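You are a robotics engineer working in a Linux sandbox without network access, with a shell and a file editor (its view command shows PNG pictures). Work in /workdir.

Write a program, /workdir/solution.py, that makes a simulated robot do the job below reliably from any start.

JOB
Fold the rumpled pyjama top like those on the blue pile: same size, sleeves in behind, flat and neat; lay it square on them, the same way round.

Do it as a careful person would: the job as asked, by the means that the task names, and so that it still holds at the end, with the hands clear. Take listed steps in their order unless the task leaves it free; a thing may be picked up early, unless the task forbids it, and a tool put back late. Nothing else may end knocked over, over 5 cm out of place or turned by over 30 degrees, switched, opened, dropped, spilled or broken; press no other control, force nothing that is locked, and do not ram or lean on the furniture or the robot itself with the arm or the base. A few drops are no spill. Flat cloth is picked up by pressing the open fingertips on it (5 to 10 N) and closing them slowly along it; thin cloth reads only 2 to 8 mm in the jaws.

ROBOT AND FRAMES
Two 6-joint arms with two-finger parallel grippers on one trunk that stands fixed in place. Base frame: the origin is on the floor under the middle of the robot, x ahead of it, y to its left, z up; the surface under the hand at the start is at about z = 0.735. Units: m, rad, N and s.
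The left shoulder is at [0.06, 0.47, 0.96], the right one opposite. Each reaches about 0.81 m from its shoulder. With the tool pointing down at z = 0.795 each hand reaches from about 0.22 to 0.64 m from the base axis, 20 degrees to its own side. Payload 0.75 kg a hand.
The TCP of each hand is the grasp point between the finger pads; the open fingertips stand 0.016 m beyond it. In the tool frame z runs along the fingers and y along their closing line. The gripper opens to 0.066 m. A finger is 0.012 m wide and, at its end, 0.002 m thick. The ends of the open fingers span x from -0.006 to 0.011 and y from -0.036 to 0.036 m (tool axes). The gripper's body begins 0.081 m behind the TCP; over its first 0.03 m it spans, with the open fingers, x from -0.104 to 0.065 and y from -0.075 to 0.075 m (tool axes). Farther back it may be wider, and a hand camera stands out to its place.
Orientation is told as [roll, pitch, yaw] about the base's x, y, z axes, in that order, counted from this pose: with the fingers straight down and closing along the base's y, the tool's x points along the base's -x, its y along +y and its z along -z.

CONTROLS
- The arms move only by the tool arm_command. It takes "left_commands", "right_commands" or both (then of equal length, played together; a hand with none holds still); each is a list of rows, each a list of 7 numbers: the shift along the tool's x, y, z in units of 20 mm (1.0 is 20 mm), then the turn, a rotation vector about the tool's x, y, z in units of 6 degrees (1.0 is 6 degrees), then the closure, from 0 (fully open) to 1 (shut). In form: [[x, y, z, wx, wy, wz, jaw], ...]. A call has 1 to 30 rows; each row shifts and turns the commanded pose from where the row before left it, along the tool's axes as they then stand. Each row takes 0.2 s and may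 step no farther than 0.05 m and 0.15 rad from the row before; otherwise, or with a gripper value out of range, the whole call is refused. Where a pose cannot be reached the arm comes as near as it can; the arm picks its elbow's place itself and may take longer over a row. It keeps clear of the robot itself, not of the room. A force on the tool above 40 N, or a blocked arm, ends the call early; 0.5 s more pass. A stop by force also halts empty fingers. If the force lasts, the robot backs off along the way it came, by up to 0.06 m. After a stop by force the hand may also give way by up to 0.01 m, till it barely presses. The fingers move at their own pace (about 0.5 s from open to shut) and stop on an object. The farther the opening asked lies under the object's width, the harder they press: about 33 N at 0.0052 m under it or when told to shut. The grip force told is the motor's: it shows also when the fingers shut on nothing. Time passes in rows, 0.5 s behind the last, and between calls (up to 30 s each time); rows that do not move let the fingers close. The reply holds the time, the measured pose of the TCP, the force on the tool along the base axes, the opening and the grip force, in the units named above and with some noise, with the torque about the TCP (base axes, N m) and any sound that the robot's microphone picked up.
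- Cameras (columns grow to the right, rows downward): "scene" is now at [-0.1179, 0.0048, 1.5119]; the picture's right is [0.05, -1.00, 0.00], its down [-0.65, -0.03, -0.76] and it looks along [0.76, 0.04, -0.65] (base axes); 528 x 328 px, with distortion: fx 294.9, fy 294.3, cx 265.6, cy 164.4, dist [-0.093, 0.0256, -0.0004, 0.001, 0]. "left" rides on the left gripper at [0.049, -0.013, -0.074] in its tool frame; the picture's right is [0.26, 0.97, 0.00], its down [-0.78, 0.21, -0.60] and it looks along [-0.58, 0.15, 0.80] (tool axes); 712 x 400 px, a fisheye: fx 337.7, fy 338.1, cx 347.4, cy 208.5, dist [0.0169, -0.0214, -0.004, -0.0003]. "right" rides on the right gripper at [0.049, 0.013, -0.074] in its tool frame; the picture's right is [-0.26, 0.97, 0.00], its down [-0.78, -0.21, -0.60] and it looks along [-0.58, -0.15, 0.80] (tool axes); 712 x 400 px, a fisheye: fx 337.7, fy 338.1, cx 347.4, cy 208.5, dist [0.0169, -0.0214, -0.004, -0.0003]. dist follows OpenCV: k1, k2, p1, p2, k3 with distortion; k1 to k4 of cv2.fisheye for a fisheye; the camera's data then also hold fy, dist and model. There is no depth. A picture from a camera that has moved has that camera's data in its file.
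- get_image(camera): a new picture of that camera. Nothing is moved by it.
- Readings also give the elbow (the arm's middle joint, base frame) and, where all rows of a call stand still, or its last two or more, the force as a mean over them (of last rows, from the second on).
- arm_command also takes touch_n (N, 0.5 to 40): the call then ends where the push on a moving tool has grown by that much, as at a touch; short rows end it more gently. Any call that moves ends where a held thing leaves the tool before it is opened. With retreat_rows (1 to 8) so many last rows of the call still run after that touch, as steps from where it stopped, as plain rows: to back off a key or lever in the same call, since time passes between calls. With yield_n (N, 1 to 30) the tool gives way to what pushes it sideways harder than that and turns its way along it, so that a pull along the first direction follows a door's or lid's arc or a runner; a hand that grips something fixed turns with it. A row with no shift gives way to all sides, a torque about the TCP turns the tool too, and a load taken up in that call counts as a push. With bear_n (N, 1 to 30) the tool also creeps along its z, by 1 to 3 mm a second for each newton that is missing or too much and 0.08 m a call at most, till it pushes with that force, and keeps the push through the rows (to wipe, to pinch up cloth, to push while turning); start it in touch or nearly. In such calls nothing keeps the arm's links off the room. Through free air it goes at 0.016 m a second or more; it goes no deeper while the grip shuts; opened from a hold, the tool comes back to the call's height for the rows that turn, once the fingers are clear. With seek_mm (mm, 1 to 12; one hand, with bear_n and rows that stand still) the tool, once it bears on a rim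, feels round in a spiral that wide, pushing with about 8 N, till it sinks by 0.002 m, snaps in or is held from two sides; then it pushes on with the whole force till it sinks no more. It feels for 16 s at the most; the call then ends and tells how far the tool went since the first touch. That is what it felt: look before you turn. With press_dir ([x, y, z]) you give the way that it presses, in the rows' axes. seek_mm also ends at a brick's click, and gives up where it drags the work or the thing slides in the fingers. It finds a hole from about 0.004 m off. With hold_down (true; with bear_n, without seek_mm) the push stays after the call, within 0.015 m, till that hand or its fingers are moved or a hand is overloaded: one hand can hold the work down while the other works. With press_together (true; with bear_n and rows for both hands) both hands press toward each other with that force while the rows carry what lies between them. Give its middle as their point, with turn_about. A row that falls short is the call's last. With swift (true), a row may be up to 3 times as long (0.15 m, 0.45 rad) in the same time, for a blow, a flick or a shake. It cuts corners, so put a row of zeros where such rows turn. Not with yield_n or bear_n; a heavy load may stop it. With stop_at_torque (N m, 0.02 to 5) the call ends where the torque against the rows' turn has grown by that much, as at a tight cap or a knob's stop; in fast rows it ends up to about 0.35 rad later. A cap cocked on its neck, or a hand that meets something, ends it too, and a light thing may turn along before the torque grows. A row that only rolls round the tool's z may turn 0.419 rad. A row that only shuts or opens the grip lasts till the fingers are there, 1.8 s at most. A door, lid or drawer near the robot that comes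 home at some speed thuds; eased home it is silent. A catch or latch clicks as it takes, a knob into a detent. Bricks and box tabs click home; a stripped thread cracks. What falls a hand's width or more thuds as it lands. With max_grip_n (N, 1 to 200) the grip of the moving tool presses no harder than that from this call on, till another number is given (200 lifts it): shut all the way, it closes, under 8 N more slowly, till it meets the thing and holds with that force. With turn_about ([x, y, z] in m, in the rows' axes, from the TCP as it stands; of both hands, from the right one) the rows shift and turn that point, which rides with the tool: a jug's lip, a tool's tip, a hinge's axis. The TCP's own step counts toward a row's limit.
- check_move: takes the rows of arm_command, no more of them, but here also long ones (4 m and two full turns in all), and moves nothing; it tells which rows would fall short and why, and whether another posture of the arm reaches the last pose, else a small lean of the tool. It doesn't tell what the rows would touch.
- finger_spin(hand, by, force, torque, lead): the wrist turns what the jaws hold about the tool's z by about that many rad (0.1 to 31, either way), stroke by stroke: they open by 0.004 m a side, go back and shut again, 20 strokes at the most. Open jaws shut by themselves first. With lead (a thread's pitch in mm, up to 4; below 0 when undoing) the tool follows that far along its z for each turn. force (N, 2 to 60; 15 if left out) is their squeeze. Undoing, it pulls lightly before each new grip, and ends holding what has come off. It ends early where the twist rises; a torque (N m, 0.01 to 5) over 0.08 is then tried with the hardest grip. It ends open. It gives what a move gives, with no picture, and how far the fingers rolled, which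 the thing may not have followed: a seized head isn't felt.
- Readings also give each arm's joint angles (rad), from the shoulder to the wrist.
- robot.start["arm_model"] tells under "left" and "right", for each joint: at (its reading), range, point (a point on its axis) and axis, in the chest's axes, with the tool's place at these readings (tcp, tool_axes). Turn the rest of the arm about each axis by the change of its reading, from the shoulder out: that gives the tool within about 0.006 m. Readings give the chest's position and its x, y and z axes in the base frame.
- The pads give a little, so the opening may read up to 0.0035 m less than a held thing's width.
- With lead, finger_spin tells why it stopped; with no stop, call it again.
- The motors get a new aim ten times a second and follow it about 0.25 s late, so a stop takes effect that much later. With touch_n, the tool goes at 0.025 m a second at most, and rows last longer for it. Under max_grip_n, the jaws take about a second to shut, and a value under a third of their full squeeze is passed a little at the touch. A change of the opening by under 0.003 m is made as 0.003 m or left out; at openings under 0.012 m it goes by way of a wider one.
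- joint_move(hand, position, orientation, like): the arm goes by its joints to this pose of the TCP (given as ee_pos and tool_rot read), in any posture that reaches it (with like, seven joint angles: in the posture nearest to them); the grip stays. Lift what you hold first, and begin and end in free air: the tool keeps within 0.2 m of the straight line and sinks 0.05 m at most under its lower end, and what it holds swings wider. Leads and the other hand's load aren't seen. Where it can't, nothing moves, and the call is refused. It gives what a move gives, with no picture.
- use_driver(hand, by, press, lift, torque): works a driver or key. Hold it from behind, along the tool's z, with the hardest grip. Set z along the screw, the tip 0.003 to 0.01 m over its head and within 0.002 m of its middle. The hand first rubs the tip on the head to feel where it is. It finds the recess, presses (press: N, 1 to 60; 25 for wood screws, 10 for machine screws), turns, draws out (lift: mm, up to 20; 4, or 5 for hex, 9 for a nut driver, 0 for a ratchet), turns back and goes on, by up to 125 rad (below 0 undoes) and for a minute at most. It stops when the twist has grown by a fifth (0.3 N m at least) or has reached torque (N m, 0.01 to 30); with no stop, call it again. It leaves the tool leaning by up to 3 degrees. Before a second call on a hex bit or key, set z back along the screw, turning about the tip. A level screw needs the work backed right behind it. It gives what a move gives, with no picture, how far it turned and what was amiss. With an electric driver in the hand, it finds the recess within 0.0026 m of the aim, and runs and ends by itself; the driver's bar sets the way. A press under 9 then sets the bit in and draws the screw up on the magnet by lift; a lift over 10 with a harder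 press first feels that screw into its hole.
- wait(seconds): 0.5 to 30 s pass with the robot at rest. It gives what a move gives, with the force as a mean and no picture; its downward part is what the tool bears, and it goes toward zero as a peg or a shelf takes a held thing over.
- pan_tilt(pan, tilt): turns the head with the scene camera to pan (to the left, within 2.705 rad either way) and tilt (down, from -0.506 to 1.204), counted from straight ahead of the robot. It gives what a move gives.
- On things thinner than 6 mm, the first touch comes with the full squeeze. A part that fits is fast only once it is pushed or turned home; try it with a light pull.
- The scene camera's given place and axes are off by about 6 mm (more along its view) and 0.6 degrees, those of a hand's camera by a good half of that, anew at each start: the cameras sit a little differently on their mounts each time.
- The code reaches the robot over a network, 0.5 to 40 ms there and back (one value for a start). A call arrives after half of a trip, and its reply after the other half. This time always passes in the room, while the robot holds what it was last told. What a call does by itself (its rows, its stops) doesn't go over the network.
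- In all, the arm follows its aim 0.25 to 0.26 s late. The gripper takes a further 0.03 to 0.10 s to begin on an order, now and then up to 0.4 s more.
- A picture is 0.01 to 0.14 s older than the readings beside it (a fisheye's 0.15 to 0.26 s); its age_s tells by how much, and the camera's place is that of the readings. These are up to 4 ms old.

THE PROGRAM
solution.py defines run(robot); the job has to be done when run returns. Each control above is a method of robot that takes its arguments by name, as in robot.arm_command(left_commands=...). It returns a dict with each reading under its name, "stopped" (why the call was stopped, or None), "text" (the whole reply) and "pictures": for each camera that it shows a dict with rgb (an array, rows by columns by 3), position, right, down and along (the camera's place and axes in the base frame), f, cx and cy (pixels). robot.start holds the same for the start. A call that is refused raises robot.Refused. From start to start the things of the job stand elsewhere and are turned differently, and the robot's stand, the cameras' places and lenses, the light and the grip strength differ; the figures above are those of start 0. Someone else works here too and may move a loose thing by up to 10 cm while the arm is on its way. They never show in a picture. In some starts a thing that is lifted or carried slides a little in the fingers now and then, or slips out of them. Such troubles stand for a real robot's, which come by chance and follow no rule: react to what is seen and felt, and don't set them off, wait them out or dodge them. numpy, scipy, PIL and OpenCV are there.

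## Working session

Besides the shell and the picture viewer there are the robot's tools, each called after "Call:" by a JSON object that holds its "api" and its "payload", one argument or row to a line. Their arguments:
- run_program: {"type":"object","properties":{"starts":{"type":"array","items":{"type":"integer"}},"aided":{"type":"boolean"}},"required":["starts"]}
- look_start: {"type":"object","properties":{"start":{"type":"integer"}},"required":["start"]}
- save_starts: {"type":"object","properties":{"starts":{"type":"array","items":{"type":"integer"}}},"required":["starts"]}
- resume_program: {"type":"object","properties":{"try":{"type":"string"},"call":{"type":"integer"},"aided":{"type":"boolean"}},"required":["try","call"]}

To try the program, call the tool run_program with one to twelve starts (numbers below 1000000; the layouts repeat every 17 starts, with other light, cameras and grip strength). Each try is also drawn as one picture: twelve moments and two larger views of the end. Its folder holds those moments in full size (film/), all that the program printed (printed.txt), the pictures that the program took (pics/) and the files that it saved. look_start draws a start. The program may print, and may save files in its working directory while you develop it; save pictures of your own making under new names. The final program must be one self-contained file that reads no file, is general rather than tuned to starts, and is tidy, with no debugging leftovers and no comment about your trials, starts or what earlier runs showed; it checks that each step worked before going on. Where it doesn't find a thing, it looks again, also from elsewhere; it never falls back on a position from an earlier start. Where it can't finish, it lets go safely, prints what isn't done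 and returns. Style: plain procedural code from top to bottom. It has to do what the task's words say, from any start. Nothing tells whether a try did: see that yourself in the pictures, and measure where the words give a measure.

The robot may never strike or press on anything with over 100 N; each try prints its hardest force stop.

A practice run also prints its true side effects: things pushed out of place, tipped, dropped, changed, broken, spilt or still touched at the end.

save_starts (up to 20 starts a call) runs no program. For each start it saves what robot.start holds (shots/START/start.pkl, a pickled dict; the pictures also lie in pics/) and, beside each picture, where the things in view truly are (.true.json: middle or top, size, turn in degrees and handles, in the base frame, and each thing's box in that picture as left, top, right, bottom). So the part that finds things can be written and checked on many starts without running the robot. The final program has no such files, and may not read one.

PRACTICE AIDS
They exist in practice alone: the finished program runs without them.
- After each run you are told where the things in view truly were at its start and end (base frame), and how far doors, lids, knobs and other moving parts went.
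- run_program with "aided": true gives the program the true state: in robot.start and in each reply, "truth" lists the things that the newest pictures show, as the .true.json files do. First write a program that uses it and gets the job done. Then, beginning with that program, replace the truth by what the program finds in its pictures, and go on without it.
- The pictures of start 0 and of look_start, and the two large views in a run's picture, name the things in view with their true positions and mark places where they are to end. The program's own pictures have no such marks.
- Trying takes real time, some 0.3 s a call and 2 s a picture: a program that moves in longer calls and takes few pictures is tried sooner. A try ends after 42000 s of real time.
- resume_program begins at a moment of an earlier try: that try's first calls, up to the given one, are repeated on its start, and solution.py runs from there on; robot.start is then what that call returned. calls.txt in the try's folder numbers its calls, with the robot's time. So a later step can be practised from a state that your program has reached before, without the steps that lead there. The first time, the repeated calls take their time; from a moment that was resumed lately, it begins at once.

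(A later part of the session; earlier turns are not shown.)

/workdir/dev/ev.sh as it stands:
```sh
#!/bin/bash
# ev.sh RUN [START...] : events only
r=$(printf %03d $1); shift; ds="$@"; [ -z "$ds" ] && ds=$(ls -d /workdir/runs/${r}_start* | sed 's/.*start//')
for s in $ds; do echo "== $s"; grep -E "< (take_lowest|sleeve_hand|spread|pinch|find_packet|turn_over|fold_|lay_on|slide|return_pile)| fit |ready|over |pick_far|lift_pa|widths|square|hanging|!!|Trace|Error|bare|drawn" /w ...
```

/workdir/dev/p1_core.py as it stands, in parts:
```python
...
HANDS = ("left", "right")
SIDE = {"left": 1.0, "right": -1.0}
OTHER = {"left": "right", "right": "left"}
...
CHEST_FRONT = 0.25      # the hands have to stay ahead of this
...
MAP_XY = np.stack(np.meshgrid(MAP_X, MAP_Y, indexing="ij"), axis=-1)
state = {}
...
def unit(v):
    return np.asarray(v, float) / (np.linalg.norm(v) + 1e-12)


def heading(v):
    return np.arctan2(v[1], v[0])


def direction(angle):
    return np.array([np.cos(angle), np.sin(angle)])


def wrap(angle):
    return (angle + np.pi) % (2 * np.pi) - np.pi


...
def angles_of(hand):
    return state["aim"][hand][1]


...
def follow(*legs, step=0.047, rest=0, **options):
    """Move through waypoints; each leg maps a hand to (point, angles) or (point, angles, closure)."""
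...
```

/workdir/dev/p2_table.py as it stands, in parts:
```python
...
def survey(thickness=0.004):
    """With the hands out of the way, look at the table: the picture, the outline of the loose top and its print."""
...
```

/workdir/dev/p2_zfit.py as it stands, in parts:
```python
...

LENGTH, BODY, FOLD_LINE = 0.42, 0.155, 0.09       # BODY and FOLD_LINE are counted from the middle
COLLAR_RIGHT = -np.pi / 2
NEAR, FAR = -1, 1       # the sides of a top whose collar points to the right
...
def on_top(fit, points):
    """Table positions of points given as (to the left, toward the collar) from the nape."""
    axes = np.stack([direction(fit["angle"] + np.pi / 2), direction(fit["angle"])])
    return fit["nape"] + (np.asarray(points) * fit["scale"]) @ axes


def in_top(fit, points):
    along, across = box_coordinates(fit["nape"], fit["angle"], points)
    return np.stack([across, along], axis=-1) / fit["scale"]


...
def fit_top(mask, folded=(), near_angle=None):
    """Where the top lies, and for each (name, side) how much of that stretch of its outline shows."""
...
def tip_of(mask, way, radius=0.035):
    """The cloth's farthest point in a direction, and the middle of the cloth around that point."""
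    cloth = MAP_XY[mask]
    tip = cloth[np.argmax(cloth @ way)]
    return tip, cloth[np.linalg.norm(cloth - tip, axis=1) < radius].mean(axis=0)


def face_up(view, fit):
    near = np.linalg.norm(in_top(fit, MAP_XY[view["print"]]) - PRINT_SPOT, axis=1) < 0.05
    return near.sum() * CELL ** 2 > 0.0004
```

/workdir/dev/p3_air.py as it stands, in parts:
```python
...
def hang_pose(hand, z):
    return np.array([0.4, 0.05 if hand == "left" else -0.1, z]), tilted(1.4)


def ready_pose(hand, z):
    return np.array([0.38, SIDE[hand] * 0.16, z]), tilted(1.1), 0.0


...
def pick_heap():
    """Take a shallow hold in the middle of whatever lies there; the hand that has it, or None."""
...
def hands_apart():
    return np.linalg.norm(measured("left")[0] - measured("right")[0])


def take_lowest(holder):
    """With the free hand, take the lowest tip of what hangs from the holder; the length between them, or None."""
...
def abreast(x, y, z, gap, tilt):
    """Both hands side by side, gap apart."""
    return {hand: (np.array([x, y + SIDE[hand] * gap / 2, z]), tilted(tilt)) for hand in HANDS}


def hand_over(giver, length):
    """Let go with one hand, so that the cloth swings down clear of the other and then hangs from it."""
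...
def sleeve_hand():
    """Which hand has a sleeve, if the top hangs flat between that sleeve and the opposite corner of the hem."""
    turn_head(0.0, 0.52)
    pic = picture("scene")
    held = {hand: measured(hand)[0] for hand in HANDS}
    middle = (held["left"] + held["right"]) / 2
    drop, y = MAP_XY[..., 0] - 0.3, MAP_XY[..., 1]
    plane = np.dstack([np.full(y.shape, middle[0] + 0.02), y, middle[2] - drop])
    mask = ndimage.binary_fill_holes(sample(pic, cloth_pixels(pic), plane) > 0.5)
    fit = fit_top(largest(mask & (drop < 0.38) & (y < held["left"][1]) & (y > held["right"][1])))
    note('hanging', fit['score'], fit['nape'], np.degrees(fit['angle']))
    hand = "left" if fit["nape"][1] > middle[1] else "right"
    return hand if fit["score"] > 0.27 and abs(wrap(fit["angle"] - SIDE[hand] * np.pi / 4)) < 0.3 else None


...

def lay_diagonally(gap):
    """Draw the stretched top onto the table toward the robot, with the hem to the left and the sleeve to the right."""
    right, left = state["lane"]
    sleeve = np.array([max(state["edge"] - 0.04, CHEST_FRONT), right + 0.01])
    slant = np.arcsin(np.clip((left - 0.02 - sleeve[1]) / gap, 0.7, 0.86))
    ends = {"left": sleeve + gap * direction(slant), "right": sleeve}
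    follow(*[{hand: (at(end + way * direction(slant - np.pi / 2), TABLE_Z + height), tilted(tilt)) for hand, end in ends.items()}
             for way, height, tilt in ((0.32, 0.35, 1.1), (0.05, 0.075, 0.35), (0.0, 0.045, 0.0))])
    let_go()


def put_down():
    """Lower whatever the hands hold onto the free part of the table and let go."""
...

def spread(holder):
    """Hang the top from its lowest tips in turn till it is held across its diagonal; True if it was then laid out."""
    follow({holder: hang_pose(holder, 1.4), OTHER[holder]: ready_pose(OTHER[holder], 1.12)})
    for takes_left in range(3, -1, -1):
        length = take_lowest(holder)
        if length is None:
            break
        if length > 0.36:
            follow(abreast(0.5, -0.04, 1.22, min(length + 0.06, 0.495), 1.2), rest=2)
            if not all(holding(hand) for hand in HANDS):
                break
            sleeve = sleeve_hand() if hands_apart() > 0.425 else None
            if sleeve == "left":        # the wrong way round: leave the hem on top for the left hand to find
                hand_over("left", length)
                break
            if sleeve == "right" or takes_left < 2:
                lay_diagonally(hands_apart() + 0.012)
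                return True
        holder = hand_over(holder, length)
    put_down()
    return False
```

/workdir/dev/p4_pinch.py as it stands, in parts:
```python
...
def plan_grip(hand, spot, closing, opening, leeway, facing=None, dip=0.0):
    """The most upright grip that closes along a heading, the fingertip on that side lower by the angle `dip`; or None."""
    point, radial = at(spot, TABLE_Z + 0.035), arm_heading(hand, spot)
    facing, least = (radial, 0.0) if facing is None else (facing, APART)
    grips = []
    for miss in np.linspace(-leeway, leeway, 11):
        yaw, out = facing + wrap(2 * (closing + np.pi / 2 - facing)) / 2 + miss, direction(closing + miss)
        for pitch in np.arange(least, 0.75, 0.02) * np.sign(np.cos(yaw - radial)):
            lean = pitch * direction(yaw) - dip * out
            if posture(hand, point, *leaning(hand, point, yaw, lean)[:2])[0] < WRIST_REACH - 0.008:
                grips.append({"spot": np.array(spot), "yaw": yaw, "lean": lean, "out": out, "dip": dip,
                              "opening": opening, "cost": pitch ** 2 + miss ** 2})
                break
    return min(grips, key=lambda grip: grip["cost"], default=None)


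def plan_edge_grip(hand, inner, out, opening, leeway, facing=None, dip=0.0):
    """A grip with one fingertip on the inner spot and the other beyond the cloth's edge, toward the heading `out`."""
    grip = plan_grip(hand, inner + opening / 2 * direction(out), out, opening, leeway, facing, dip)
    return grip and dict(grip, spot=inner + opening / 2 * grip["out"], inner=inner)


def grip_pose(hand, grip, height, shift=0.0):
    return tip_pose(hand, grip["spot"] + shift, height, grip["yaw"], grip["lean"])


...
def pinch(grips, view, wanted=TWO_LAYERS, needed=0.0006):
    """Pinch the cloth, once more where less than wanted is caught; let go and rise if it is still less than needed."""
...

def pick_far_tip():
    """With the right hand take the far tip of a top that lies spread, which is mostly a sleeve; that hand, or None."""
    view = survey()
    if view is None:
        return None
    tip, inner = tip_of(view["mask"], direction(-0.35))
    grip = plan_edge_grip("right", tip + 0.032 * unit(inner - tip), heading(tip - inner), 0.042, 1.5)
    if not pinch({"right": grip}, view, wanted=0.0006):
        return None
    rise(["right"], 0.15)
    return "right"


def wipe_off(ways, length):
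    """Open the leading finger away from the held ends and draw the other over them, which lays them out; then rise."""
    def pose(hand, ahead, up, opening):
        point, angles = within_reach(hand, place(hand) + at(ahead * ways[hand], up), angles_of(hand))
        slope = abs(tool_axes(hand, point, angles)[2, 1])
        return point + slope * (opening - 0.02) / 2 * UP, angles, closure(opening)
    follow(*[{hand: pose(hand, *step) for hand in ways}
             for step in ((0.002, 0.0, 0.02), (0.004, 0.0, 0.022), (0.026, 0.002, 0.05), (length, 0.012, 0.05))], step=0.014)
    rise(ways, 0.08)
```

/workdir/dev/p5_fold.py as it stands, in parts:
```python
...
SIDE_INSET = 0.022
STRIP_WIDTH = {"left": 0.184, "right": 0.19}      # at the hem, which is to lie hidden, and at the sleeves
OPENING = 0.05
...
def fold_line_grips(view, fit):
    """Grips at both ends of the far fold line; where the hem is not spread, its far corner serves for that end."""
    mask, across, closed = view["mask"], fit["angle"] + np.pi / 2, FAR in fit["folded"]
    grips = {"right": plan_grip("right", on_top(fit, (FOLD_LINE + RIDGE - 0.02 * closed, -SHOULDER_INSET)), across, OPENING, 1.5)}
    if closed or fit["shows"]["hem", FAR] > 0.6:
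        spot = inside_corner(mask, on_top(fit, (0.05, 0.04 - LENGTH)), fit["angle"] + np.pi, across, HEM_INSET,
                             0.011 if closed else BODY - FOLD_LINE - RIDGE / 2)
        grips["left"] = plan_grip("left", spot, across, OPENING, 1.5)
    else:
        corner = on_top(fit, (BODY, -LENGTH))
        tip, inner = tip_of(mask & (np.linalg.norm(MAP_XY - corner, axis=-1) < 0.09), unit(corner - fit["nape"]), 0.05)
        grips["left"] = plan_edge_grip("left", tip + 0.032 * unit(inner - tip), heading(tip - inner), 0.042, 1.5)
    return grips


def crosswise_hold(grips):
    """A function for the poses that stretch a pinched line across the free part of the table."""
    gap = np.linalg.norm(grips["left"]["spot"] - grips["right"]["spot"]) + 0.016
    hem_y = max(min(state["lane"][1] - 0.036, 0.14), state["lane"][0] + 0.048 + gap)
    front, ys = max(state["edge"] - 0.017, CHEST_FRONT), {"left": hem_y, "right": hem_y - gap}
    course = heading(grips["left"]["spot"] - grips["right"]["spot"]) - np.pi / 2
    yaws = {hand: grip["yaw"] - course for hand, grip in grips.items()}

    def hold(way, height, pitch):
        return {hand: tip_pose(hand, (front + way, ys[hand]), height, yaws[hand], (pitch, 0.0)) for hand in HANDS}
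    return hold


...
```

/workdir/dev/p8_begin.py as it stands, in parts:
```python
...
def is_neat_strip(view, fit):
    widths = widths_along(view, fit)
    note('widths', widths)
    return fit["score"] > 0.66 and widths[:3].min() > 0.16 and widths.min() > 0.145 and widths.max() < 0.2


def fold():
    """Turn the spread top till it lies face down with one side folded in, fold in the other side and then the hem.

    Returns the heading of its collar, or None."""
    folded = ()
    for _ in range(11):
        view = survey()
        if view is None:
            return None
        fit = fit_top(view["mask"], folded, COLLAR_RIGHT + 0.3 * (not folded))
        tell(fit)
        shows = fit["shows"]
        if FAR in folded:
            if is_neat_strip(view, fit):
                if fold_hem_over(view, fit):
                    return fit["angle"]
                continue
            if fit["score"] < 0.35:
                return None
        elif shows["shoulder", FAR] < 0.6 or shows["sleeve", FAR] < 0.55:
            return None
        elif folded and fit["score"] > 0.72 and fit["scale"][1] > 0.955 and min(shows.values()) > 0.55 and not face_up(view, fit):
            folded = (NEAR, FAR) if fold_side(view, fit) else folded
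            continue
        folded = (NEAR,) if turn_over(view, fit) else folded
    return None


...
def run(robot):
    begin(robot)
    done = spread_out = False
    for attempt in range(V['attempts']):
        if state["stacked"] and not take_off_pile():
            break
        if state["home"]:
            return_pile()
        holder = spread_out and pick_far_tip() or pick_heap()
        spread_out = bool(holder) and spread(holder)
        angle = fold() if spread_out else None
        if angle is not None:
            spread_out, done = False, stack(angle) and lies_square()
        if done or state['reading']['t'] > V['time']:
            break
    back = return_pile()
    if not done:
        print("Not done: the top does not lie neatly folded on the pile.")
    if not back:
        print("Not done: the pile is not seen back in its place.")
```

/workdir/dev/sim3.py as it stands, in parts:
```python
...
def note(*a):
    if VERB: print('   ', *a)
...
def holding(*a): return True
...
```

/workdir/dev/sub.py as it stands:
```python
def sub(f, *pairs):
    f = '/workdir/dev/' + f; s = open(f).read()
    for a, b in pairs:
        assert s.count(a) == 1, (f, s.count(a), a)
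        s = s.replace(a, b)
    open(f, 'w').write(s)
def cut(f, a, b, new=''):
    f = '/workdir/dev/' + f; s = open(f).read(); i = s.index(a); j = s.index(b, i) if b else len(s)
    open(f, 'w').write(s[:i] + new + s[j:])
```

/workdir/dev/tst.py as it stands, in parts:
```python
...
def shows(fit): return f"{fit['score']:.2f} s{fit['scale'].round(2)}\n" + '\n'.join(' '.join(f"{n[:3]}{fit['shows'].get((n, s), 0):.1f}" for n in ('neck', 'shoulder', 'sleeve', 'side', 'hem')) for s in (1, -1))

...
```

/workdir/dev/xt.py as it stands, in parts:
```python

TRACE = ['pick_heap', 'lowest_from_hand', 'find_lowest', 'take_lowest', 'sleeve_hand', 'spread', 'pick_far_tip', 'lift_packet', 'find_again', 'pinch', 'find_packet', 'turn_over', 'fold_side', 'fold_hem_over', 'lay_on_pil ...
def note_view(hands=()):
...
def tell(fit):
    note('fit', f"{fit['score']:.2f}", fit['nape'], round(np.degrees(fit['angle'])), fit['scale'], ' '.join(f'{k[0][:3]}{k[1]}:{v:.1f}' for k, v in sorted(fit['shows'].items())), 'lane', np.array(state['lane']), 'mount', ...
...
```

```bash
cd /workdir/dev; W=120 ./ev.sh 37 | sed 's/|\([0-9]* fit\)/\n  \1/g'; ls ../runs/037_start27 ../runs/037_start27/pics | head -40; nproc; free -g
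```

```text
== 18
29 tl=0.296|44 tl=0.432|47 hanging 0.3490566037735849 [0.462 -0.188] 316.94826264415826
  60 fit 0.58 [0.505 -0.273] -71 [1.019 0.951] hem-1:0.0 hem1:0.2 sid-1:0.0 sid1:0.9 sle1:0.9
  89 fit 0.70 [0.371 -0.267] -97 [1.013 0.998] sid-1:0.4
  113 fit 0.80 [0.365 -0.255] -90 [0.981 0.997] sid1:0.9 sle1:0.5|125 pick_far_tip=right|152 tl=0.426|154 hanging 0.42452830188679247 [0.534 -0.107] 333.8332955216987|170 tl=0.415|172 hanging 0.4339622641509434 [0.507 -0.13 ] 325.4706777558861
  185 fit 0.26 [0.478 -0.206] -51 [0.993 0.98 ] hem-1:0.0 hem1:0.0 nec-1:0.2 sid-1:0.0 sid1:0.0 sle-1:0.7 sle1:0.2|197 pick_far_tip=right|209 tl=0.316|224 tl=0.438|227 hanging 0.4009433962264151 [0.542 0.089] 44.632531526669865|242 spread=F|254 !! stopped in row 2 (left hand): the held thing left the tool; the commanded pose is now the measured one|269 tl=0.360|285 tl=0.427|288 hanging 0.41037735849056606 [0.476 -0.185] 315.20219304395516
  301 fit 0.30 [0.403 -0.226] -61 [0.994 0.954] hem-1:0.0 hem1:0.0 sid-1:0.0 sid1:0.0 sle-1:0.0 sle1:0.7|301 Traceback (most recent call last):|ValueError: attempt to get argmax of an empty sequence|
== 21
30 tl=0.178|45 tl=0.436|48 hanging 0.330188679245283 [0.438 0.072] 46.44059355503071|63 spread=F|90 tl=0.231|105 tl=0.428|108 hanging 0.3915094339622642 [0.466 -0.192] 315.22006718750777
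  121 fit 0.32 [0.516 -0.23 ] -67 [1.014 0.972] hem-1:0.0 hem1:0.0 nec1:0.6 sho-1:0.7 sid-1:0.2 sid1:0.7 sle-1:0.7 sle1:0.|124 pinch=F|124 pick_far_tip=None|162 tl=0.396|164 hanging 0.2641509433962264 [0.408 -0.21 ] 307.31202176853395|182 tl=0.375|185 hanging 0.32547169811320753 [0.43 -0.193] 309.36216593142035
  197 fit 0.42 [0.475 -0.263] -68 [0.99 0.981] hem-1:0.0 hem1:0.0 nec1:0.7 sho1:0.9 sid-1:0.0 sid1:0.6 sle-1:0.2 sle1:0.9
  222 fit 0.47 [0.407 -0.234] -93 [1.011 0.948] hem-1:0.0 hem1:0.0 nec-1:0.1 sho-1:0.0 sid-1:0.9 sid1:0.6 sle1:0.8
  251 fit 0.49 [0.399 -0.236] -93 [1.013 0.942] hem-1:0.2 sho1:0.9 sid-1:0.7 sle1:0.0|263 pick_far_tip=right|277 tl=0.464|280 hanging 0.5235849056603774 [0.556 -0.104] 335.1678134188087|295 tl=0.399|298 hanging 0.4009433962264151 [0.536 -0.121] 327.5534674520755
  310 fit 0.41 [0.513 -0.184] -56 [0.987 0.974] hem-1:0.0 hem1:0.0 nec-1:0.7 nec1:0.9 sid-1:0.0 sid1:0.3 sle-1:0.8 sle1:0.|310 Traceback (most recent call last):|ValueError: attempt to get argmax of an empty sequence|
== 22
30 tl=0.248|45 tl=0.425|48 hanging 0.4669811320754717 [0.477 -0.186] 316.57461999761665
  61 fit 0.34 [0.419 -0.294] -79 [0.983 1. ] hem-1:0.0 hem1:0.0 sid-1:0.0 sid1:0.0 sle-1:0.3 sle1:0.8|61 Traceback (most recent call last):|ValueError: attempt to get argmax of an empty sequence|
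== 23
48 tl=0.223|66 tl=0.404|69 hanging 0.36792452830188677 [0.462 -0.202] 310.0875106713037
  82 fit 0.63 [0.507 -0.305] -70 [0.997 0.995] hem-1:0.0 hem1:0.3 sid-1:0.0 sle-1:0.7
  107 fit 0.73 [0.354 -0.27 ] -101 [1.014 0.976] sid-1:0.6
  132 fit 0.75 [0.37 -0.254] -92 [1.015 0.994] hem-1:0.8 sid1:0.6 sle1:0.9
  158 fit 0.91 [0.397 -0.249] -94 [1.018 0.991]|158 widths [0.182 0.18 0.19 0.193 0.182]|167 !! right hand out of reach, approached as far as the arm can: row 5 (row 5: joint 2 at its end (1 is at the shoulder|173 drawn [0.011 0.158] {'left': array([0.488, -0.03 ]), 'right': array([0.349, -0.028])}|182 find_packet={centre:[0.417 0.02 ], angle:-1.731, size:[0.219 0.204], fill:0.954}|218 tl=0.365|235 tl=0.390|238 hanging 0.25 [0.428 -0.189] 312.5879561060705|254 tl=0.415|257 hanging 0.22641509433962265 [0.371 -0.236] 300.77782068907277
  269 fit 0.17 [0.469 -0.147] -40 [1.001 0.959] hem-1:0.0 hem1:0.0 nec-1:0.1 sho-1:0.5 sho1:0.5 sid-1:0.0 sid1:0.0 sle-1:0|280 pick_far_tip=right|296 tl=0.402|298 hanging 0.2783018867924528 [0.231 0.13 ] 118.18124034515918|315 tl=0.363|334 tl=0.342|351 tl=0.340|366 spread=F|371 return_pile=T|
== 27
25 tl=0.275|41 tl=0.433|44 hanging 0.4056603773584906 [0.498 -0.143] 322.9484891750439
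  58 fit 0.61 [0.5 -0.218] -69 [0.989 0.944] hem-1:0.0 hem1:0.4 nec-1:0.9 nec1:0.9 sid-1:0.1 sle-1:0.9
  81 fit 0.72 [0.403 -0.25 ] -92 [0.99 0.988] sid-1:0.0
  105 fit 0.91 [0.39 -0.241] -87 [1.011 0.993] hem1:0.9 sle1:0.9
  127 fit 0.95 [0.408 -0.237] -88 [1.019 0.991]|127 widths [0.19 0.186 0.182 0.184 0.176]|141 drawn [-0.005 0.156] {'left': array([0.469, -0.025]), 'right': array([0.339, -0.039])}|151 find_packet={centre:[0.4 0.023], angle:-1.572, size:[0.207 0.196], fill:0.984}|156 bare 0 1285|165 find_packet={centre:[0.444 -0.124], angle:3.139, size:[0.216 0.192], fill:0.979}|168 bare 17 1126|177 find_packet={centre:[0.444 -0.124], angle:3.174, size:[0.216 0.194], fill:0.976}|189 bare 0 1141|191 lift_packet=|199 over -0.022035951085511755 [[0, 0, 0, 0, 0, 0, 0], [0, 8, 12, 8, 6, 5, 1], [0, 0, 0, 0, 0, 0, 0], [28, 28, 22, 14, 1|206 over -0.007181471076607765 [[0, 0, 0, 0, 0, 0, 0], [0, 8, 12, 9, 11, 12, 11], [0, 0, 0, 0, 0, 0, 4], [20, 20, 16, 14|214 square [-0.017 0.013] 0.0 [[-12, -12, -6, -3, -6, -12, -10], [-14, 6, 13, 10, 13, 14, 13], [-2, -5, -87, -75, 0, 2, |243 bare 37 1306|251 return_pile=T|274 tl=0.222|287 tl=0.376|290 hanging 0.25 [0.483 -0.006] 20.79998957146799|309 tl=0.403|312 hanging 0.22641509433962265 [0.484 -0.076] 335.0039451517732
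  324 fit 0.22 [0.505 -0.292] -68 [0.998 0.99 ] hem-1:0.0 hem1:0.3 nec-1:0.0 nec1:0.0 sho-1:0.0 sho1:0.0 sid-1:0.2 sle-1:0|324 return_pile=T|
== 30
25 tl=0.272|40 tl=0.426|43 hanging 0.38207547169811323 [0.477 -0.193] 316.481323125582
  56 fit 0.59 [0.475 -0.298] -71 [1.017 0.999] hem-1:0.0 hem1:0.3 sid-1:0.1 sle-1:0.6
  81 fit 0.67 [0.363 -0.294] -96 [1.011 1.009] nec1:0.9 sho-1:0.8 sid-1:0.7 sle1:0.7
  105 fit 0.98 [0.373 -0.27 ] -90 [1.005 1.01 ]
  126 fit 0.97 [0.389 -0.267] -90 [1. 1.004] hem1:0.9 nec1:0.9|126 widths [0.184 0.178 0.18 0.178 0.172]|140 drawn [-0.001 0.156] {'left': array([0.459, -0.044]), 'right': array([0.333, -0.052])}|150 find_packet={centre:[0.397 -0.004], angle:-1.700, size:[0.217 0.183], fill:0.971}|155 bare 0 1485|164 find_packet={centre:[0.432 -0.147], angle:3.139, size:[0.22 0.182], fill:0.986}|168 bare 73 1311|177 find_packet={centre:[0.433 -0.147], angle:3.157, size:[0.221 0.183], fill:0.982}|188 bare 0 1032|190 lift_packet=|197 over 0.008077972470513489 [[0, 0, 0, 0, 0, 0, 0], [0, 4, 11, 12, 10, 9, 9], [0, 0, 0, 0, 0, 0, 0], [1, 2, 1, 0, 0, 0|205 square [-0.009 0.022] 0.0 [[-2, -8, -6, -4, -5, -11, -10], [13, 14, 14, 12, 12, 12, 11], [-8, -8, -5, -5, -5, -3, -4|214 bare 70 1293|223 return_pile=T|
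../runs/037_start27:
calls.txt
film.png
log.txt
printed.txt
solution.py
state.pkl
2
               total        used        free      shared  buff/cache   available
Mem:               3           0           3           0           0           3
Swap:              0           0           0ls: cannot access '../runs/037_start27/pics': No such file or directory
```

```bash
cd /workdir/dev; cat sub.py tst.py fits.py sv.py lv.py two.py; ls ../runs | wc -l; find ../runs -name '*.png' | wc -l; ls ../shots | head -30
```

```text
def sub(f, *pairs):
    f = '/workdir/dev/' + f; s = open(f).read()
    for a, b in pairs:
        assert s.count(a) == 1, (f, s.count(a), a)
        s = s.replace(a, b)
    open(f, 'w').write(s)
def cut(f, a, b, new=''):
    f = '/workdir/dev/' + f; s = open(f).read(); i = s.index(a); j = s.index(b, i) if b else len(s)
    open(f, 'w').write(s[:i] + new + s[j:])
import sys, json, glob, pickle, numpy as np, cv2
from PIL import Image
np.set_printoptions(precision=3, suppress=True, linewidth=200)
for _f in sorted(glob.glob('/workdir/dev/p[0-9]_*.py')): exec(compile(open(_f).read(), _f, 'exec'))
def load(f):
    pic = {k: (np.array(v) if isinstance(v, list) else v) for k, v in json.load(open(f[:-4] + '.json')).items()}
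    pic['rgb'] = np.array(Image.open(f).convert('RGB'))
    pic['camera'] = f[:-4].split('_')[-1]; pic['given'] = dict(pic)
    return pic
def setup(start):
    st = pickle.load(open(f'/workdir/shots/{start}/start.pkl', 'rb'))
    state.update(cast={}, mount=np.zeros(6), sightings=[])
    P = {}
    for c, p in st['pictures'].items():
        P[c] = dict(p, camera=c); learn_table_colour(P[c])
    return P
def sheet(ims, cols, name='a'):
    h, w = max(i.shape[0] for i in ims), max(i.shape[1] for i in ims)
    W = np.zeros((h * ((len(ims) + cols - 1) // cols), w * cols, 3), np.uint8)
    for k, i in enumerate(ims): W[h * (k // cols):h * (k // cols) + i.shape[0], w * (k % cols):w * (k % cols) + i.shape[1]] = i
    Image.fromarray(W).save(f'/workdir/pics/{name}.png'); print(W.shape)
def outline(img, m, col=(255, 0, 0)):
    img = np.ascontiguousarray(img).astype(np.uint8)
    cv2.drawContours(img, cv2.findContours(m.astype(np.uint8), cv2.RETR_LIST, cv2.CHAIN_APPROX_NONE)[0], -1, col, 1)
    return img
import re, os
def pics_of(run):
    """[(name, truth 5x3 or None)] from a run's log"""
    out = []
    for l in open(run + '/log.txt'):
        m = re.search(r"pic \['(\w+)'\](.*)", l)
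        if m:
            nums = [float(x) for x in re.findall(r'-?\d+\.?\d*', m.group(2))]
            out.append((m.group(1), np.array(nums[:15]).reshape(5, 3) if len(nums) >= 15 else None))
    return out
def setup_run(run):
    state.update(cast={}, mount=np.zeros(6), sightings=[])
    for c in ('scene', 'left', 'right'): learn_table_colour(load(f'{run}/pics/000_{c}.png'))
COL = [(255,0,0),(255,128,0),(0,255,0),(255,255,0),(255,0,255)]
def marked(pic, T, gain=1.0):
    im = np.clip(pic['rgb'] * gain, 0, 255).astype(np.uint8).copy()
    if T is not None:
        for k, q in enumerate(project(pic, T)): cv2.circle(im, tuple(int(v) for v in q), 2 if pic['camera'] == 'scene' else 5, COL[k], -1)
    return im
def top_view(pic, T=None, z=0.74, x=(0.2, 0.8), y=(-0.4, 0.3), cell=0.00125):
    g = np.stack(np.meshgrid(np.arange(x[1], x[0], -cell), np.arange(y[1], y[0], -cell), [z], indexing='ij'), -1)[:, :, 0]
    im = sample(pic, pic['rgb'], g); im = np.clip(im * min(2.2, 200 / np.percentile(im, 85)), 0, 255).astype(np.uint8)
    if T is not None:
        for k, q in enumerate(T): cv2.circle(im, (int((y[1] - q[1]) / cell), int((x[1] - q[0]) / cell)), 3, COL[k], -1)
    return im
def map_image(pic, z=0.738, points=None):
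    im = sample(pic, pic['rgb'], map_points(z) if points is None else points)
    return np.clip(im * min(2.5, 200 / np.percentile(im, 88)), 0, 255).astype(np.uint8)
def cellxy(p): return np.round((np.asarray(p)[..., ::-1] - MAP_XY[0, 0, ::-1]) / CELL).astype(np.int32)
def draw_fit(im, fit, folded=(), col=(255, 0, 0)):
    cv2.polylines(im, [cellxy(on_top(fit, [(s * a, b) for s in (1, -1) for (a, b), _ in half_shape(s, folded)[::s]]))], True, col, 1)
def upright(im, text=''):
    im = np.ascontiguousarray(im[::-1, ::-1][50:, 130:520])
    for k, t in enumerate(text.split('\n')): cv2.putText(im, t, (3, 13 + 14 * k), 0, 0.42, (0, 0, 0))
    return im
def shows(fit): return f"{fit['score']:.2f} s{fit['scale'].round(2)}\n" + '\n'.join(' '.join(f"{n[:3]}{fit['shows'].get((n, s), 0):.1f}" for n in ('neck', 'shoulder', 'sleeve', 'side', 'hem')) for s in (1, -1))

def view_of(run, name, z=0.738):
    state.update(pickle.load(open(run + '/state.pkl', 'rb')))
    pic = remounted(load(f'{run}/pics/{name}.png'), state['mount'])
    mask, blue = cloth_map(pic, z); hidden = pile_shadow(pic, state['pile'], z, 0.012)
    mask = largest(ndimage.binary_opening(mask & ~hidden, np.ones((3, 3))))
    return dict(pic=pic, mask=mask, print=print_map(mask, blue), hidden=hidden, z=z)
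# fits.py RUN START:t0:t1 ... : surveys with the fit drawn (folded from env FOLD or guessed from the log)
exec(open('/workdir/dev/tst.py').read())
def note(*a): pass
ims=[]; r=int(sys.argv[1])
for arg in sys.argv[2:]:
    s,*rng=arg.split(':'); a,b=(float(rng[0]),float(rng[1])) if rng else (0,1e9)
    run=f'/workdir/runs/{r:03d}_start{s}'; L=open(run+'/log.txt').read().split('\n'); name=None; n=0
    for i,l in enumerate(L[:-1]):
        m=re.search(r"^ *([\d.]+).*pic \['(\w+_scene)'\](.*)",l)
        if m: name=m.group(2); t=float(m.group(1)); nums=[float(x) for x in re.findall(r'-?\d+\.?\d*',m.group(3).split('pile')[0])]
        m=re.search(r"^ *[\d.]+ +\d+ pile .*array\(\[(.*)\]\).*float64\((.*)\)",l)
        if m: pile=dict(centre=np.array([float(x) for x in m.group(1).split(',')]),angle=float(m.group(2)))
        if '< spread' in l: n=0
        if '< turn_over' in l and 'True' in l[-8:]: n=1
        if not re.search(r'^ *[\d.]+ +\d+ fit ',l) or not a<=t<=b: continue
        folded=(-1,1) if 'widths' in L[i+1] else (-1,) if n else ()
        state.update(pickle.load(open(run+'/state.pkl','rb'))); state.update(pile=pile,stacked=False)
        pic=remounted(load(f'{run}/pics/{name}.png'),state['mount']); z=0.738
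        mask,blue=cloth_map(pic,z); mask=largest(ndimage.binary_opening(mask&~pile_shadow(pic,pile,z,0.012),np.ones((3,3))))
        fit=fit_top(mask,folded,-np.pi/2+0.3*(not n))
        im=map_image(pic); P,_,_=outline_samples(folded)
        for q in cellxy(on_top(fit,fit.get('points',P))): im[q[1],q[0]]=(255,0,0)
        if len(nums)>=15:
            for k,q in enumerate(np.array(nums[:15]).reshape(5,3)): cv2.circle(im,tuple(int(v) for v in cellxy(q[:2])),2,COL[k],-1)
        im=np.ascontiguousarray(im[::-1,::-1][70:355,200:520])
        for k,x in enumerate((f'{s} t{t:.0f} '+shows(fit)).split('\n')): cv2.putText(im,x,(3,11+12*k),0,0.38,(0,0,0))
        ims.append(im)
sheet(ims,int(os.environ.get('COLS',5)))
# sv.py RUN START[:from:to] ... : top views of all survey pictures (hands parked), with truth corners
exec(open('/workdir/dev/tst.py').read())
ims=[]; r=int(sys.argv[1]); cell=float(os.environ.get('CELL',0.002)); X=eval(os.environ.get('X','(0.22,0.76)')); Y=eval(os.environ.get('Y','(-0.38,0.26)'))
for arg in sys.argv[2:]:
    s,*rng=arg.split(':'); a,b=(float(rng[0]),float(rng[1])) if rng else (0,1e9)
    run=f'/workdir/runs/{r:03d}_start{s}'; st=pickle.load(open(run+'/state.pkl','rb')); L=open(run+'/log.txt').read().split('\n')
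    for i,l in enumerate(L[:-1]):
        m=re.search(r"^ *([\d.]+).*pic \['(\w+_scene)'\](.*)",l)
        if not m or not a<=float(m.group(1))<=b or not re.search(r'\d (pile \{|square)',L[i+1]): continue
        nums=[float(x) for x in re.findall(r'-?\d+\.?\d*',m.group(3).split('pile')[0])]
        im=top_view(remounted(load(f'{run}/pics/{m.group(2)}.png'),st['mount']),np.array(nums[:15]).reshape(5,3) if len(nums)>=15 else None,x=X,y=Y,cell=cell,z=float(os.environ.get('ZZ',0.74)))
        cv2.putText(im,f'{s} t{float(m.group(1)):.0f} #{m.group(2)[:3]}',(3,14),0,0.5,(255,0,0)); ims.append(im)
sheet(ims,int(os.environ.get('COLS',6)))
# lv.py RUN START... : top views of the lay on the pile (last survey, in hand, released) + the hand camera's look
exec(open('/workdir/dev/tst.py').read())
ims=[]; r=int(sys.argv[1])
for s in sys.argv[2:]:
    run=f'/workdir/runs/{r:03d}_start{s}'; st=pickle.load(open(run+'/state.pkl','rb')); L=open(run+'/log.txt').read().split('\n'); name=None; want=[]
    for i,l in enumerate(L):
        m=re.search(r"pic \['(\w+)'\]",l)
        if m:
            name=m.group(1); t=l.split()[0]
            if L[i-2].split()[2:3]==['square']: want.append((name,t,0))
        if '< find_packet' in l: last=(name,t,0.745)
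        if '< lift_packet' in l: want.append(last)
        if l.split()[2:3] in (['over'],['square']): want.append((name,t,0.787))
    for name,t,z in want:
        p=load(f'{run}/pics/{name}.png')
        if z:
            e=st['edge']; im=top_view(remounted(p,st['mount']),x=(e-0.01,e+0.33),y=(-0.26,0.04) if z<0.76 else (-0.04,0.26),cell=0.001,z=z)
        else:
            im=np.clip(p['rgb']*min(2.2,205/np.percentile(p['rgb'],85)),0,255).astype(np.uint8)[::-1,::-1][60:400,215:515].copy()
        cv2.putText(im,f'{s} t{t} #{name[:3]}',(3,14),0,0.5,(255,0,0)); ims.append(im)
sheet(ims,int(os.environ.get('COLS',6)))
# two.py RUN:START:n,n,n RUN:START:n,n ... : like look.py over several runs
exec(open('/workdir/dev/tst.py').read())
Z = int(os.environ.get('Z', 400)); C = eval(os.environ.get('C', '(0.42,-0.03)')); half = int(os.environ.get('H', 105)); ims = []
for arg in sys.argv[1:]:
    r, s, ns = arg.split(':'); run = f'/workdir/runs/{int(r):03d}_start{s}'
    for n in ns.split(','):
        f = glob.glob(f'{run}/pics/{int(n):03d}_*.png')[0] if n != 'L' else sorted(glob.glob(f'{run}/pics/*scene.png'), key=lambda x: int(os.path.basename(x).split('_')[0]))[-1]
        k = os.path.basename(f)[:-4]
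        p = load(f); im = np.clip(p['rgb'] * min(2.2, 205 / np.percentile(p['rgb'], 85)), 0, 255).astype(np.uint8)
        if 'scene' in k:
            hv = int(half * 0.62); c = project(p, np.array([*C, 0.76])); x0, y0 = int(np.clip(c[0] - half, 0, 528 - 2 * half)), int(np.clip(c[1] - hv, 0, 328 - 2 * hv))
            sc = Z / (2 * half); im = cv2.resize(im[y0:y0 + 2 * hv, x0:x0 + 2 * half], None, fx=sc, fy=sc, interpolation=cv2.INTER_CUBIC)
        else: im = cv2.resize(np.ascontiguousarray(im[::-1, ::-1][:, 33:679]), (Z, int(Z * 0.62)), interpolation=cv2.INTER_AREA)
        cv2.putText(im, f'{r}/{s} {k}', (3, 14), 0, 0.45, (255, 0, 0)); ims.append(im)
sheet(ims, int(os.environ.get('COLS', 4)))
92
92
0
1
10
11
12
13
14
15
16
2
3
4
5
6
7
8
9
```

```bash
cd /workdir/dev; mkdir -p old/v11; cp p[0-8]_*.py old/v11/; cat > /tmp/e.py <<'EOF'
from sub import *
sub('p2_zfit.py', ("0.42, 0.155, 0.09       #", "0.42, 0.155, 0.087      #"))
sub('p3_air.py',
("abs(wrap(fit[\"angle\"] - SIDE[hand] * np.pi / 4)) < 0.3", "abs(wrap(fit[\"angle\"] - SIDE[hand] * 0.68)) < 0.36"),
('''def lay_diagonally(gap):
    """Draw the stretched top onto the table toward the robot, with the hem to the left and the sleeve to the right."""
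    right, left = state["lane"]
    sleeve = np.array([max(state["edge"] - 0.04, CHEST_FRONT), right + 0.01])
    slant = np.arcsin(np.clip((left - 0.02 - sleeve[1]) / gap, 0.7, 0.86))
    ends = {"left": sleeve + gap * direction(slant), "right": sleeve}
''', '''def lay_out(by_sleeve):
    """Draw the stretched top onto the table; if the right hand has a sleeve, aslant, so that the collar lies to the right."""
    right, left = state["lane"]
    corner, gap = np.array([max(state["edge"] - 0.04, CHEST_FRONT), right + 0.01]), hands_apart() + 0.012
    slant = np.arcsin(np.clip((left - 0.02 - corner[1]) / gap, 0.7, 0.86))
    if not by_sleeve:
        corner, gap, slant = corner + [0.02, 0.01], min(gap, left - right - 0.05, 0.41), 1.38
    ends = {"left": corner + gap * direction(slant), "right": corner}
'''))
cut('p3_air.py', 'def spread(holder):', None, '''def spread(holder, least_takes):
    """Hang the top from its lowest tips in turn till it is held by two far ends; True if it was then laid out."""
    follow({holder: hang_pose(holder, 1.4), OTHER[holder]: ready_pose(OTHER[holder], 1.12)})
    for takes in range(1, 5):
        length = take_lowest(holder)
        if length is None:
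            break
        if length > 0.36 and takes >= least_takes:
            follow(abreast(0.5, -0.04, 1.22, min(length + 0.06, 0.495), 1.2), rest=2)
            if not all(holding(hand) for hand in HANDS):
                break
            lay_out(sleeve_hand() == "right")
            return True
        holder = hand_over(holder, length)
    put_down()
    return False
''')
sub('p4_pinch.py', ("facing + wrap(2 * (closing + np.pi / 2 - facing)) / 2 + miss,", "facing + wrap(2 * (closing + miss + np.pi / 2 - facing)) / 2,"))
cut('p4_pinch.py', 'def pick_far_tip', 'def wipe_off', '''def pick_sleeve():
    """With the right hand take a sleeve of the spread top, or else its far tip; True if the hand holds it.

    The hand is turned so that the collar will hang on the side away from the robot."""
    view = survey()
    if view is None:
        return False
    mask, fit = view["mask"], fit_top(view["mask"])
    tell(fit)
    sleeves = [(side, mask & (np.linalg.norm(in_top(fit, MAP_XY) - (side * 0.22, -0.11), axis=-1) < 0.08), fit["angle"] + side * 1.4)
               for side in (FAR, NEAR) if min(fit["shows"]["sleeve", side], fit["shows"]["shoulder", side]) > 0.6]
    for side, part, way in sleeves + [(FAR, mask, -0.35)]:
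        tip, inner = tip_of(part, direction(way))
        out = heading(tip - inner)
        grip = plan_edge_grip("right", tip - 0.034 * direction(out), out, 0.044, 1.5, out - side * np.pi / 2 + 0.6)
        if grip and tip[0] > state["edge"] + (0.05 if tip[1] > state["lane"][0] + 0.06 else 0.2):
            note('sleeve', side, tip, np.degrees([out, grip['yaw']]), grip['lean'])
            if not pinch({"right": grip}, view, wanted=0.0006):
                return False
            follow({"right": grip_pose("right", grip, 0.1)}, {"right": (hang_pose("right", 1.25)[0], angles_of("right"))})
            return True
    return False


''')
sub('p5_fold.py',
('{"left": 0.184, "right": 0.19}      #', '{"left": 0.174, "right": 0.181}     #'),
('''        corner = on_top(fit, (BODY, -LENGTH))
        tip, inner = tip_of(mask & (np.linalg.norm(MAP_XY - corner, axis=-1) < 0.09), unit(corner - fit["nape"]), 0.05)
''', '''        tip, inner = tip_of(mask, direction(fit["angle"] + np.pi - 0.45), 0.05)
'''),
('''gap = np.linalg.norm(grips["left"]["spot"] - grips["right"]["spot"]) + 0.016''',
 '''gap = np.clip(np.linalg.norm(grips["left"]["spot"] - grips["right"]["spot"]) + 0.016, 0.36, 0.41)'''))
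sub('p8_begin.py',
("COLLAR_RIGHT + 0.3 * (not folded)", "COLLAR_RIGHT + 0.4 * (not folded)"),
('''        elif shows["shoulder", FAR] < 0.6 or shows["sleeve", FAR] < 0.55:
            return None
        elif folded and fit["score"] > 0.72 and fit["scale"][1] > 0.955 and min(shows.values()) > 0.55 and not face_up(view, fit):
''', '''        elif shows["shoulder", FAR] < 0.5 or shows.pop(("sleeve", FAR)) < (0.25 if fit["score"] > 0.6 else 0.55):
            return None
        elif folded and fit["score"] > 0.72 and fit["scale"][1] > 0.955 and min(shows.values()) > 0.55 and not face_up(view, fit):
'''),
("widths.max() < 0.2", "widths.max() < 0.191"),
('''        holder = spread_out and pick_far_tip() or pick_heap()
        spread_out = bool(holder) and spread(holder)
''', '''        if spread_out and pick_sleeve():
            spread_out = spread("right", 1)
        else:
            holder = pick_heap()
            spread_out = holder is not None and spread(holder, 2)
'''))
sub('xt.py', ("'pick_far_tip'", "'pick_sleeve'"))
EOF
PYTHONPATH=. python3 /tmp/e.py; sed -i 's/pick_far/pick_sl| sleeve /' ev.sh; cat fake.py sim3.py | head -120
```

```text
"""Kinematic stand-in for the robot: checks rows, reach and timing offline."""
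import pickle, numpy as np
from scipy.spatial.transform import Rotation
DOWN = np.diag([-1.0, 1.0, -1.0])
class Fake:
    class Refused(Exception): pass
    def __init__(s, start=0):
        s.start = pickle.load(open(f'/workdir/shots/{start}/start.pkl', 'rb'))
        s.r = dict(s.start); s.t = 0
        s.P = {h: (np.array(s.start[h + '_ee_pos']), Rotation.from_euler('xyz', s.start[h + '_tool_rot']).as_matrix() @ DOWN) for h in ('left', 'right')}
        s.trace = []
    def arm_command(s, **k):
        for h in s.P:
            rows = k.get(h + '_commands')
            if not rows: continue
            assert len(rows) <= 30
            p, R = s.P[h]
            for r in rows:
                d, w = np.array(r[:3]) * 0.02, np.array(r[3:6]) * np.radians(6)
                f = 3 if k.get('swift') else 1
                assert np.linalg.norm(d) <= 0.05 * f and np.linalg.norm(w) <= 0.15 * f and 0 <= r[6] <= 1, (d, w, r)
                p = p + R @ d; R = R @ Rotation.from_rotvec(w).as_matrix()
                sh = np.array([0.06, 0.47 if h == 'left' else -0.47, 0.96])
                assert np.linalg.norm(p - 0.2 * R[:, 2] - sh) < 0.595
                w = p - 0.2 * R[:, 2] - sh; d = np.linalg.norm(w); el = np.arcsin(w[2] / d); al = np.arccos(d / 0.606)
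                u = w[:2] / np.linalg.norm(w[:2])
                elbow = sh + 0.306 * np.append(u * np.cos(el + al), np.sin(el + al))
                fore = (w + sh - elbow) / np.linalg.norm(w + sh - elbow)
                n = np.array([-u[1], u[0], 0]); dn = np.cross(n, fore); t = R[:, 2]
                q4 = np.arctan2(t @ np.cross(fore, dn), t @ dn); n2 = Rotation.from_rotvec(q4 * fore).apply(n)
                q6 = np.arctan2(np.cross(n2, R[:, 1]) @ t, n2 @ R[:, 1])
                box = np.array([[x, y, z] for x in (-0.115, 0.065) for y in (-0.075, 0.075) for z in (-0.081, -0.13)]) @ R.T + p
                s.trace.append(dict(h=h, t=round(s.t, 1), p=p, elbow=abs(elbow[1]), q5=np.arccos(fore @ t), q4=abs(q4), q6=abs(q6), low=box[:, 2].min() - 0.735, wall=box[:, 1].max(), d=d, q2=el + al))
            s.P[h] = p, R; n = len(rows)
            s.r[h + '_ee_pos'] = list(p); s.r[h + '_tool_rot'] = list(Rotation.from_matrix(R @ DOWN).as_euler('xyz'))
            s.r[h + '_width'] = max(0.003, 0.066 * (1 - rows[-1][6]))
        s.t += 0.2 * n + 0.5
        s.r.update(t=s.t, stopped=None, text='')
        return dict(s.r)
    def pan_tilt(s, **k): s.t += 1; return dict(s.r)
    def get_image(s, camera): return dict(s.r, pictures=s.start['pictures'])
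    def report(s, label=''):
        out = []
        for k, f in (('elbow', max), ('q5', min), ('q4', max), ('q6', max), ('low', min), ('wall', max), ('q2', max)):
            if s.trace:
                r = f(s.trace, key=lambda r: r[k]); out.append(f"{k}={r[k]:.3f}{r['h'][0]}@{r['t']}")
        print(label.ljust(26), 't', round(s.t, 1), *out); s.trace = []
exec(open('/workdir/dev/tst.py').read()); exec(open('/workdir/dev/fake.py').read())
exec(open('/workdir/dev/xv.py').read())
def note_view(*a): pass
def note(*a):
    if VERB: print('   ', *a)
def find_again(pic, view, spot, expected=(0.0, 0.0), span=35): return np.array(expected)
def add_sighting(*a): pass
def poly(fit, folded):
    im = np.zeros(MAP_XY.shape[:2], np.uint8)
    cv2.fillPoly(im, [cellxy(on_top(fit, [(s * a, b) for s in (1, -1) for (a, b), _ in half_shape(s, folded)[::s]]))], 1); return im > 0
def mk(nape, angle, hem=1, folded=()):
    fit = dict(nape=np.array(nape), angle=np.radians(angle), scale=np.ones(2), folded=folded, shows={('hem', 1): hem, ('hem', -1): hem})
    return dict(mask=poly(fit, folded), pic={}, z=0.738), fit
def print_centre(*a): return None
def still_there(*a): return True
def outline_of(*a): return np.zeros((4, 7))
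def holding(*a): return True
_pg = plan_grip
def plan_grip(*a, **k):
    g = _pg(*a, **k)
    if VERB: print('   grip', a[0], a[1], None if g is None else (round(np.degrees(g['yaw'])), g['lean'], round(np.degrees(heading(g['out'])))), 'closing', round(np.degrees(a[2])))
    return g
VERB = len(sys.argv) > 1
for edge, y in ((0.25, -0.25), (0.30, -0.24)):
    R = Fake(); begin(R); state.update(edge=edge, lane=(-0.3, 0.25)); park(); R.trace = []
    print('==', edge, y)
    view, fit = mk((edge + 0.04 + 0.095, y), -90, folded=(-1,))
    r = fold_side(view, fit); park(); R.report(f'side {r}')
    view, fit = mk((edge + 0.04 + 0.095, y), -90, folded=(-1, 1))
    r = fold_hem_over(view, fit); park(); R.report(f'hem {r}')
    c = np.array([edge + 0.18, -0.135])
    slide('right', dict(centre=np.array([edge + 0.125, -0.04]), angle=-np.pi/2), 0.745, dict(centre=c, angle=np.pi)); park(); R.report('slide')
    A, B = dict(centre=np.array([0.59, 0.27]), angle=0.5), dict(centre=np.array([edge + 0.135, 0.105]), angle=0.0)
    slide('left', A, PILE_TOP, B); park(); R.report('fetch'); slide('left', B, PILE_TOP+.013, A); park(); R.report('return')
    state['pile'] = dict(centre=np.array([edge + 0.145, 0.115]), angle=0.0)
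    a, b = box_coordinates(c, np.pi)
    view['mask'] = (np.abs(a) < 0.1145) & (np.abs(b) < 0.09)
    state['bare'] = np.zeros((4, 7)); pk = dict(centre=c, angle=np.pi, size=np.array([0.224, 0.18])); r = lay_on_pile(pk, lift_packet(view, pk)); park(); R.report(f'lay {r}')
    view, fit = mk((edge + 0.04 + 0.095, y), -90, folded=(-1,))
    r = turn_over(view, fit); park(); R.report(f'turn {r}')
    view, fit = mk((edge + 0.04 + 0.095, y), -90, folded=(-1, 1))
    r = turn_over(view, fit); park(); R.report(f'unfold {r}')
    follow({'left': hang_pose('left', 1.4), 'right': ready_pose('right', 1.12)}); follow(abreast(0.5, -0.04, 1.22, 0.495, 1.2)); lay_diagonally(0.48); park(); R.report('diag')
    follow({'left': (*hang_pose('left', 1.5), 1.0)}); put_down(); park(); R.report('put')
    take_off_pile(); park(); R.report('off')
```

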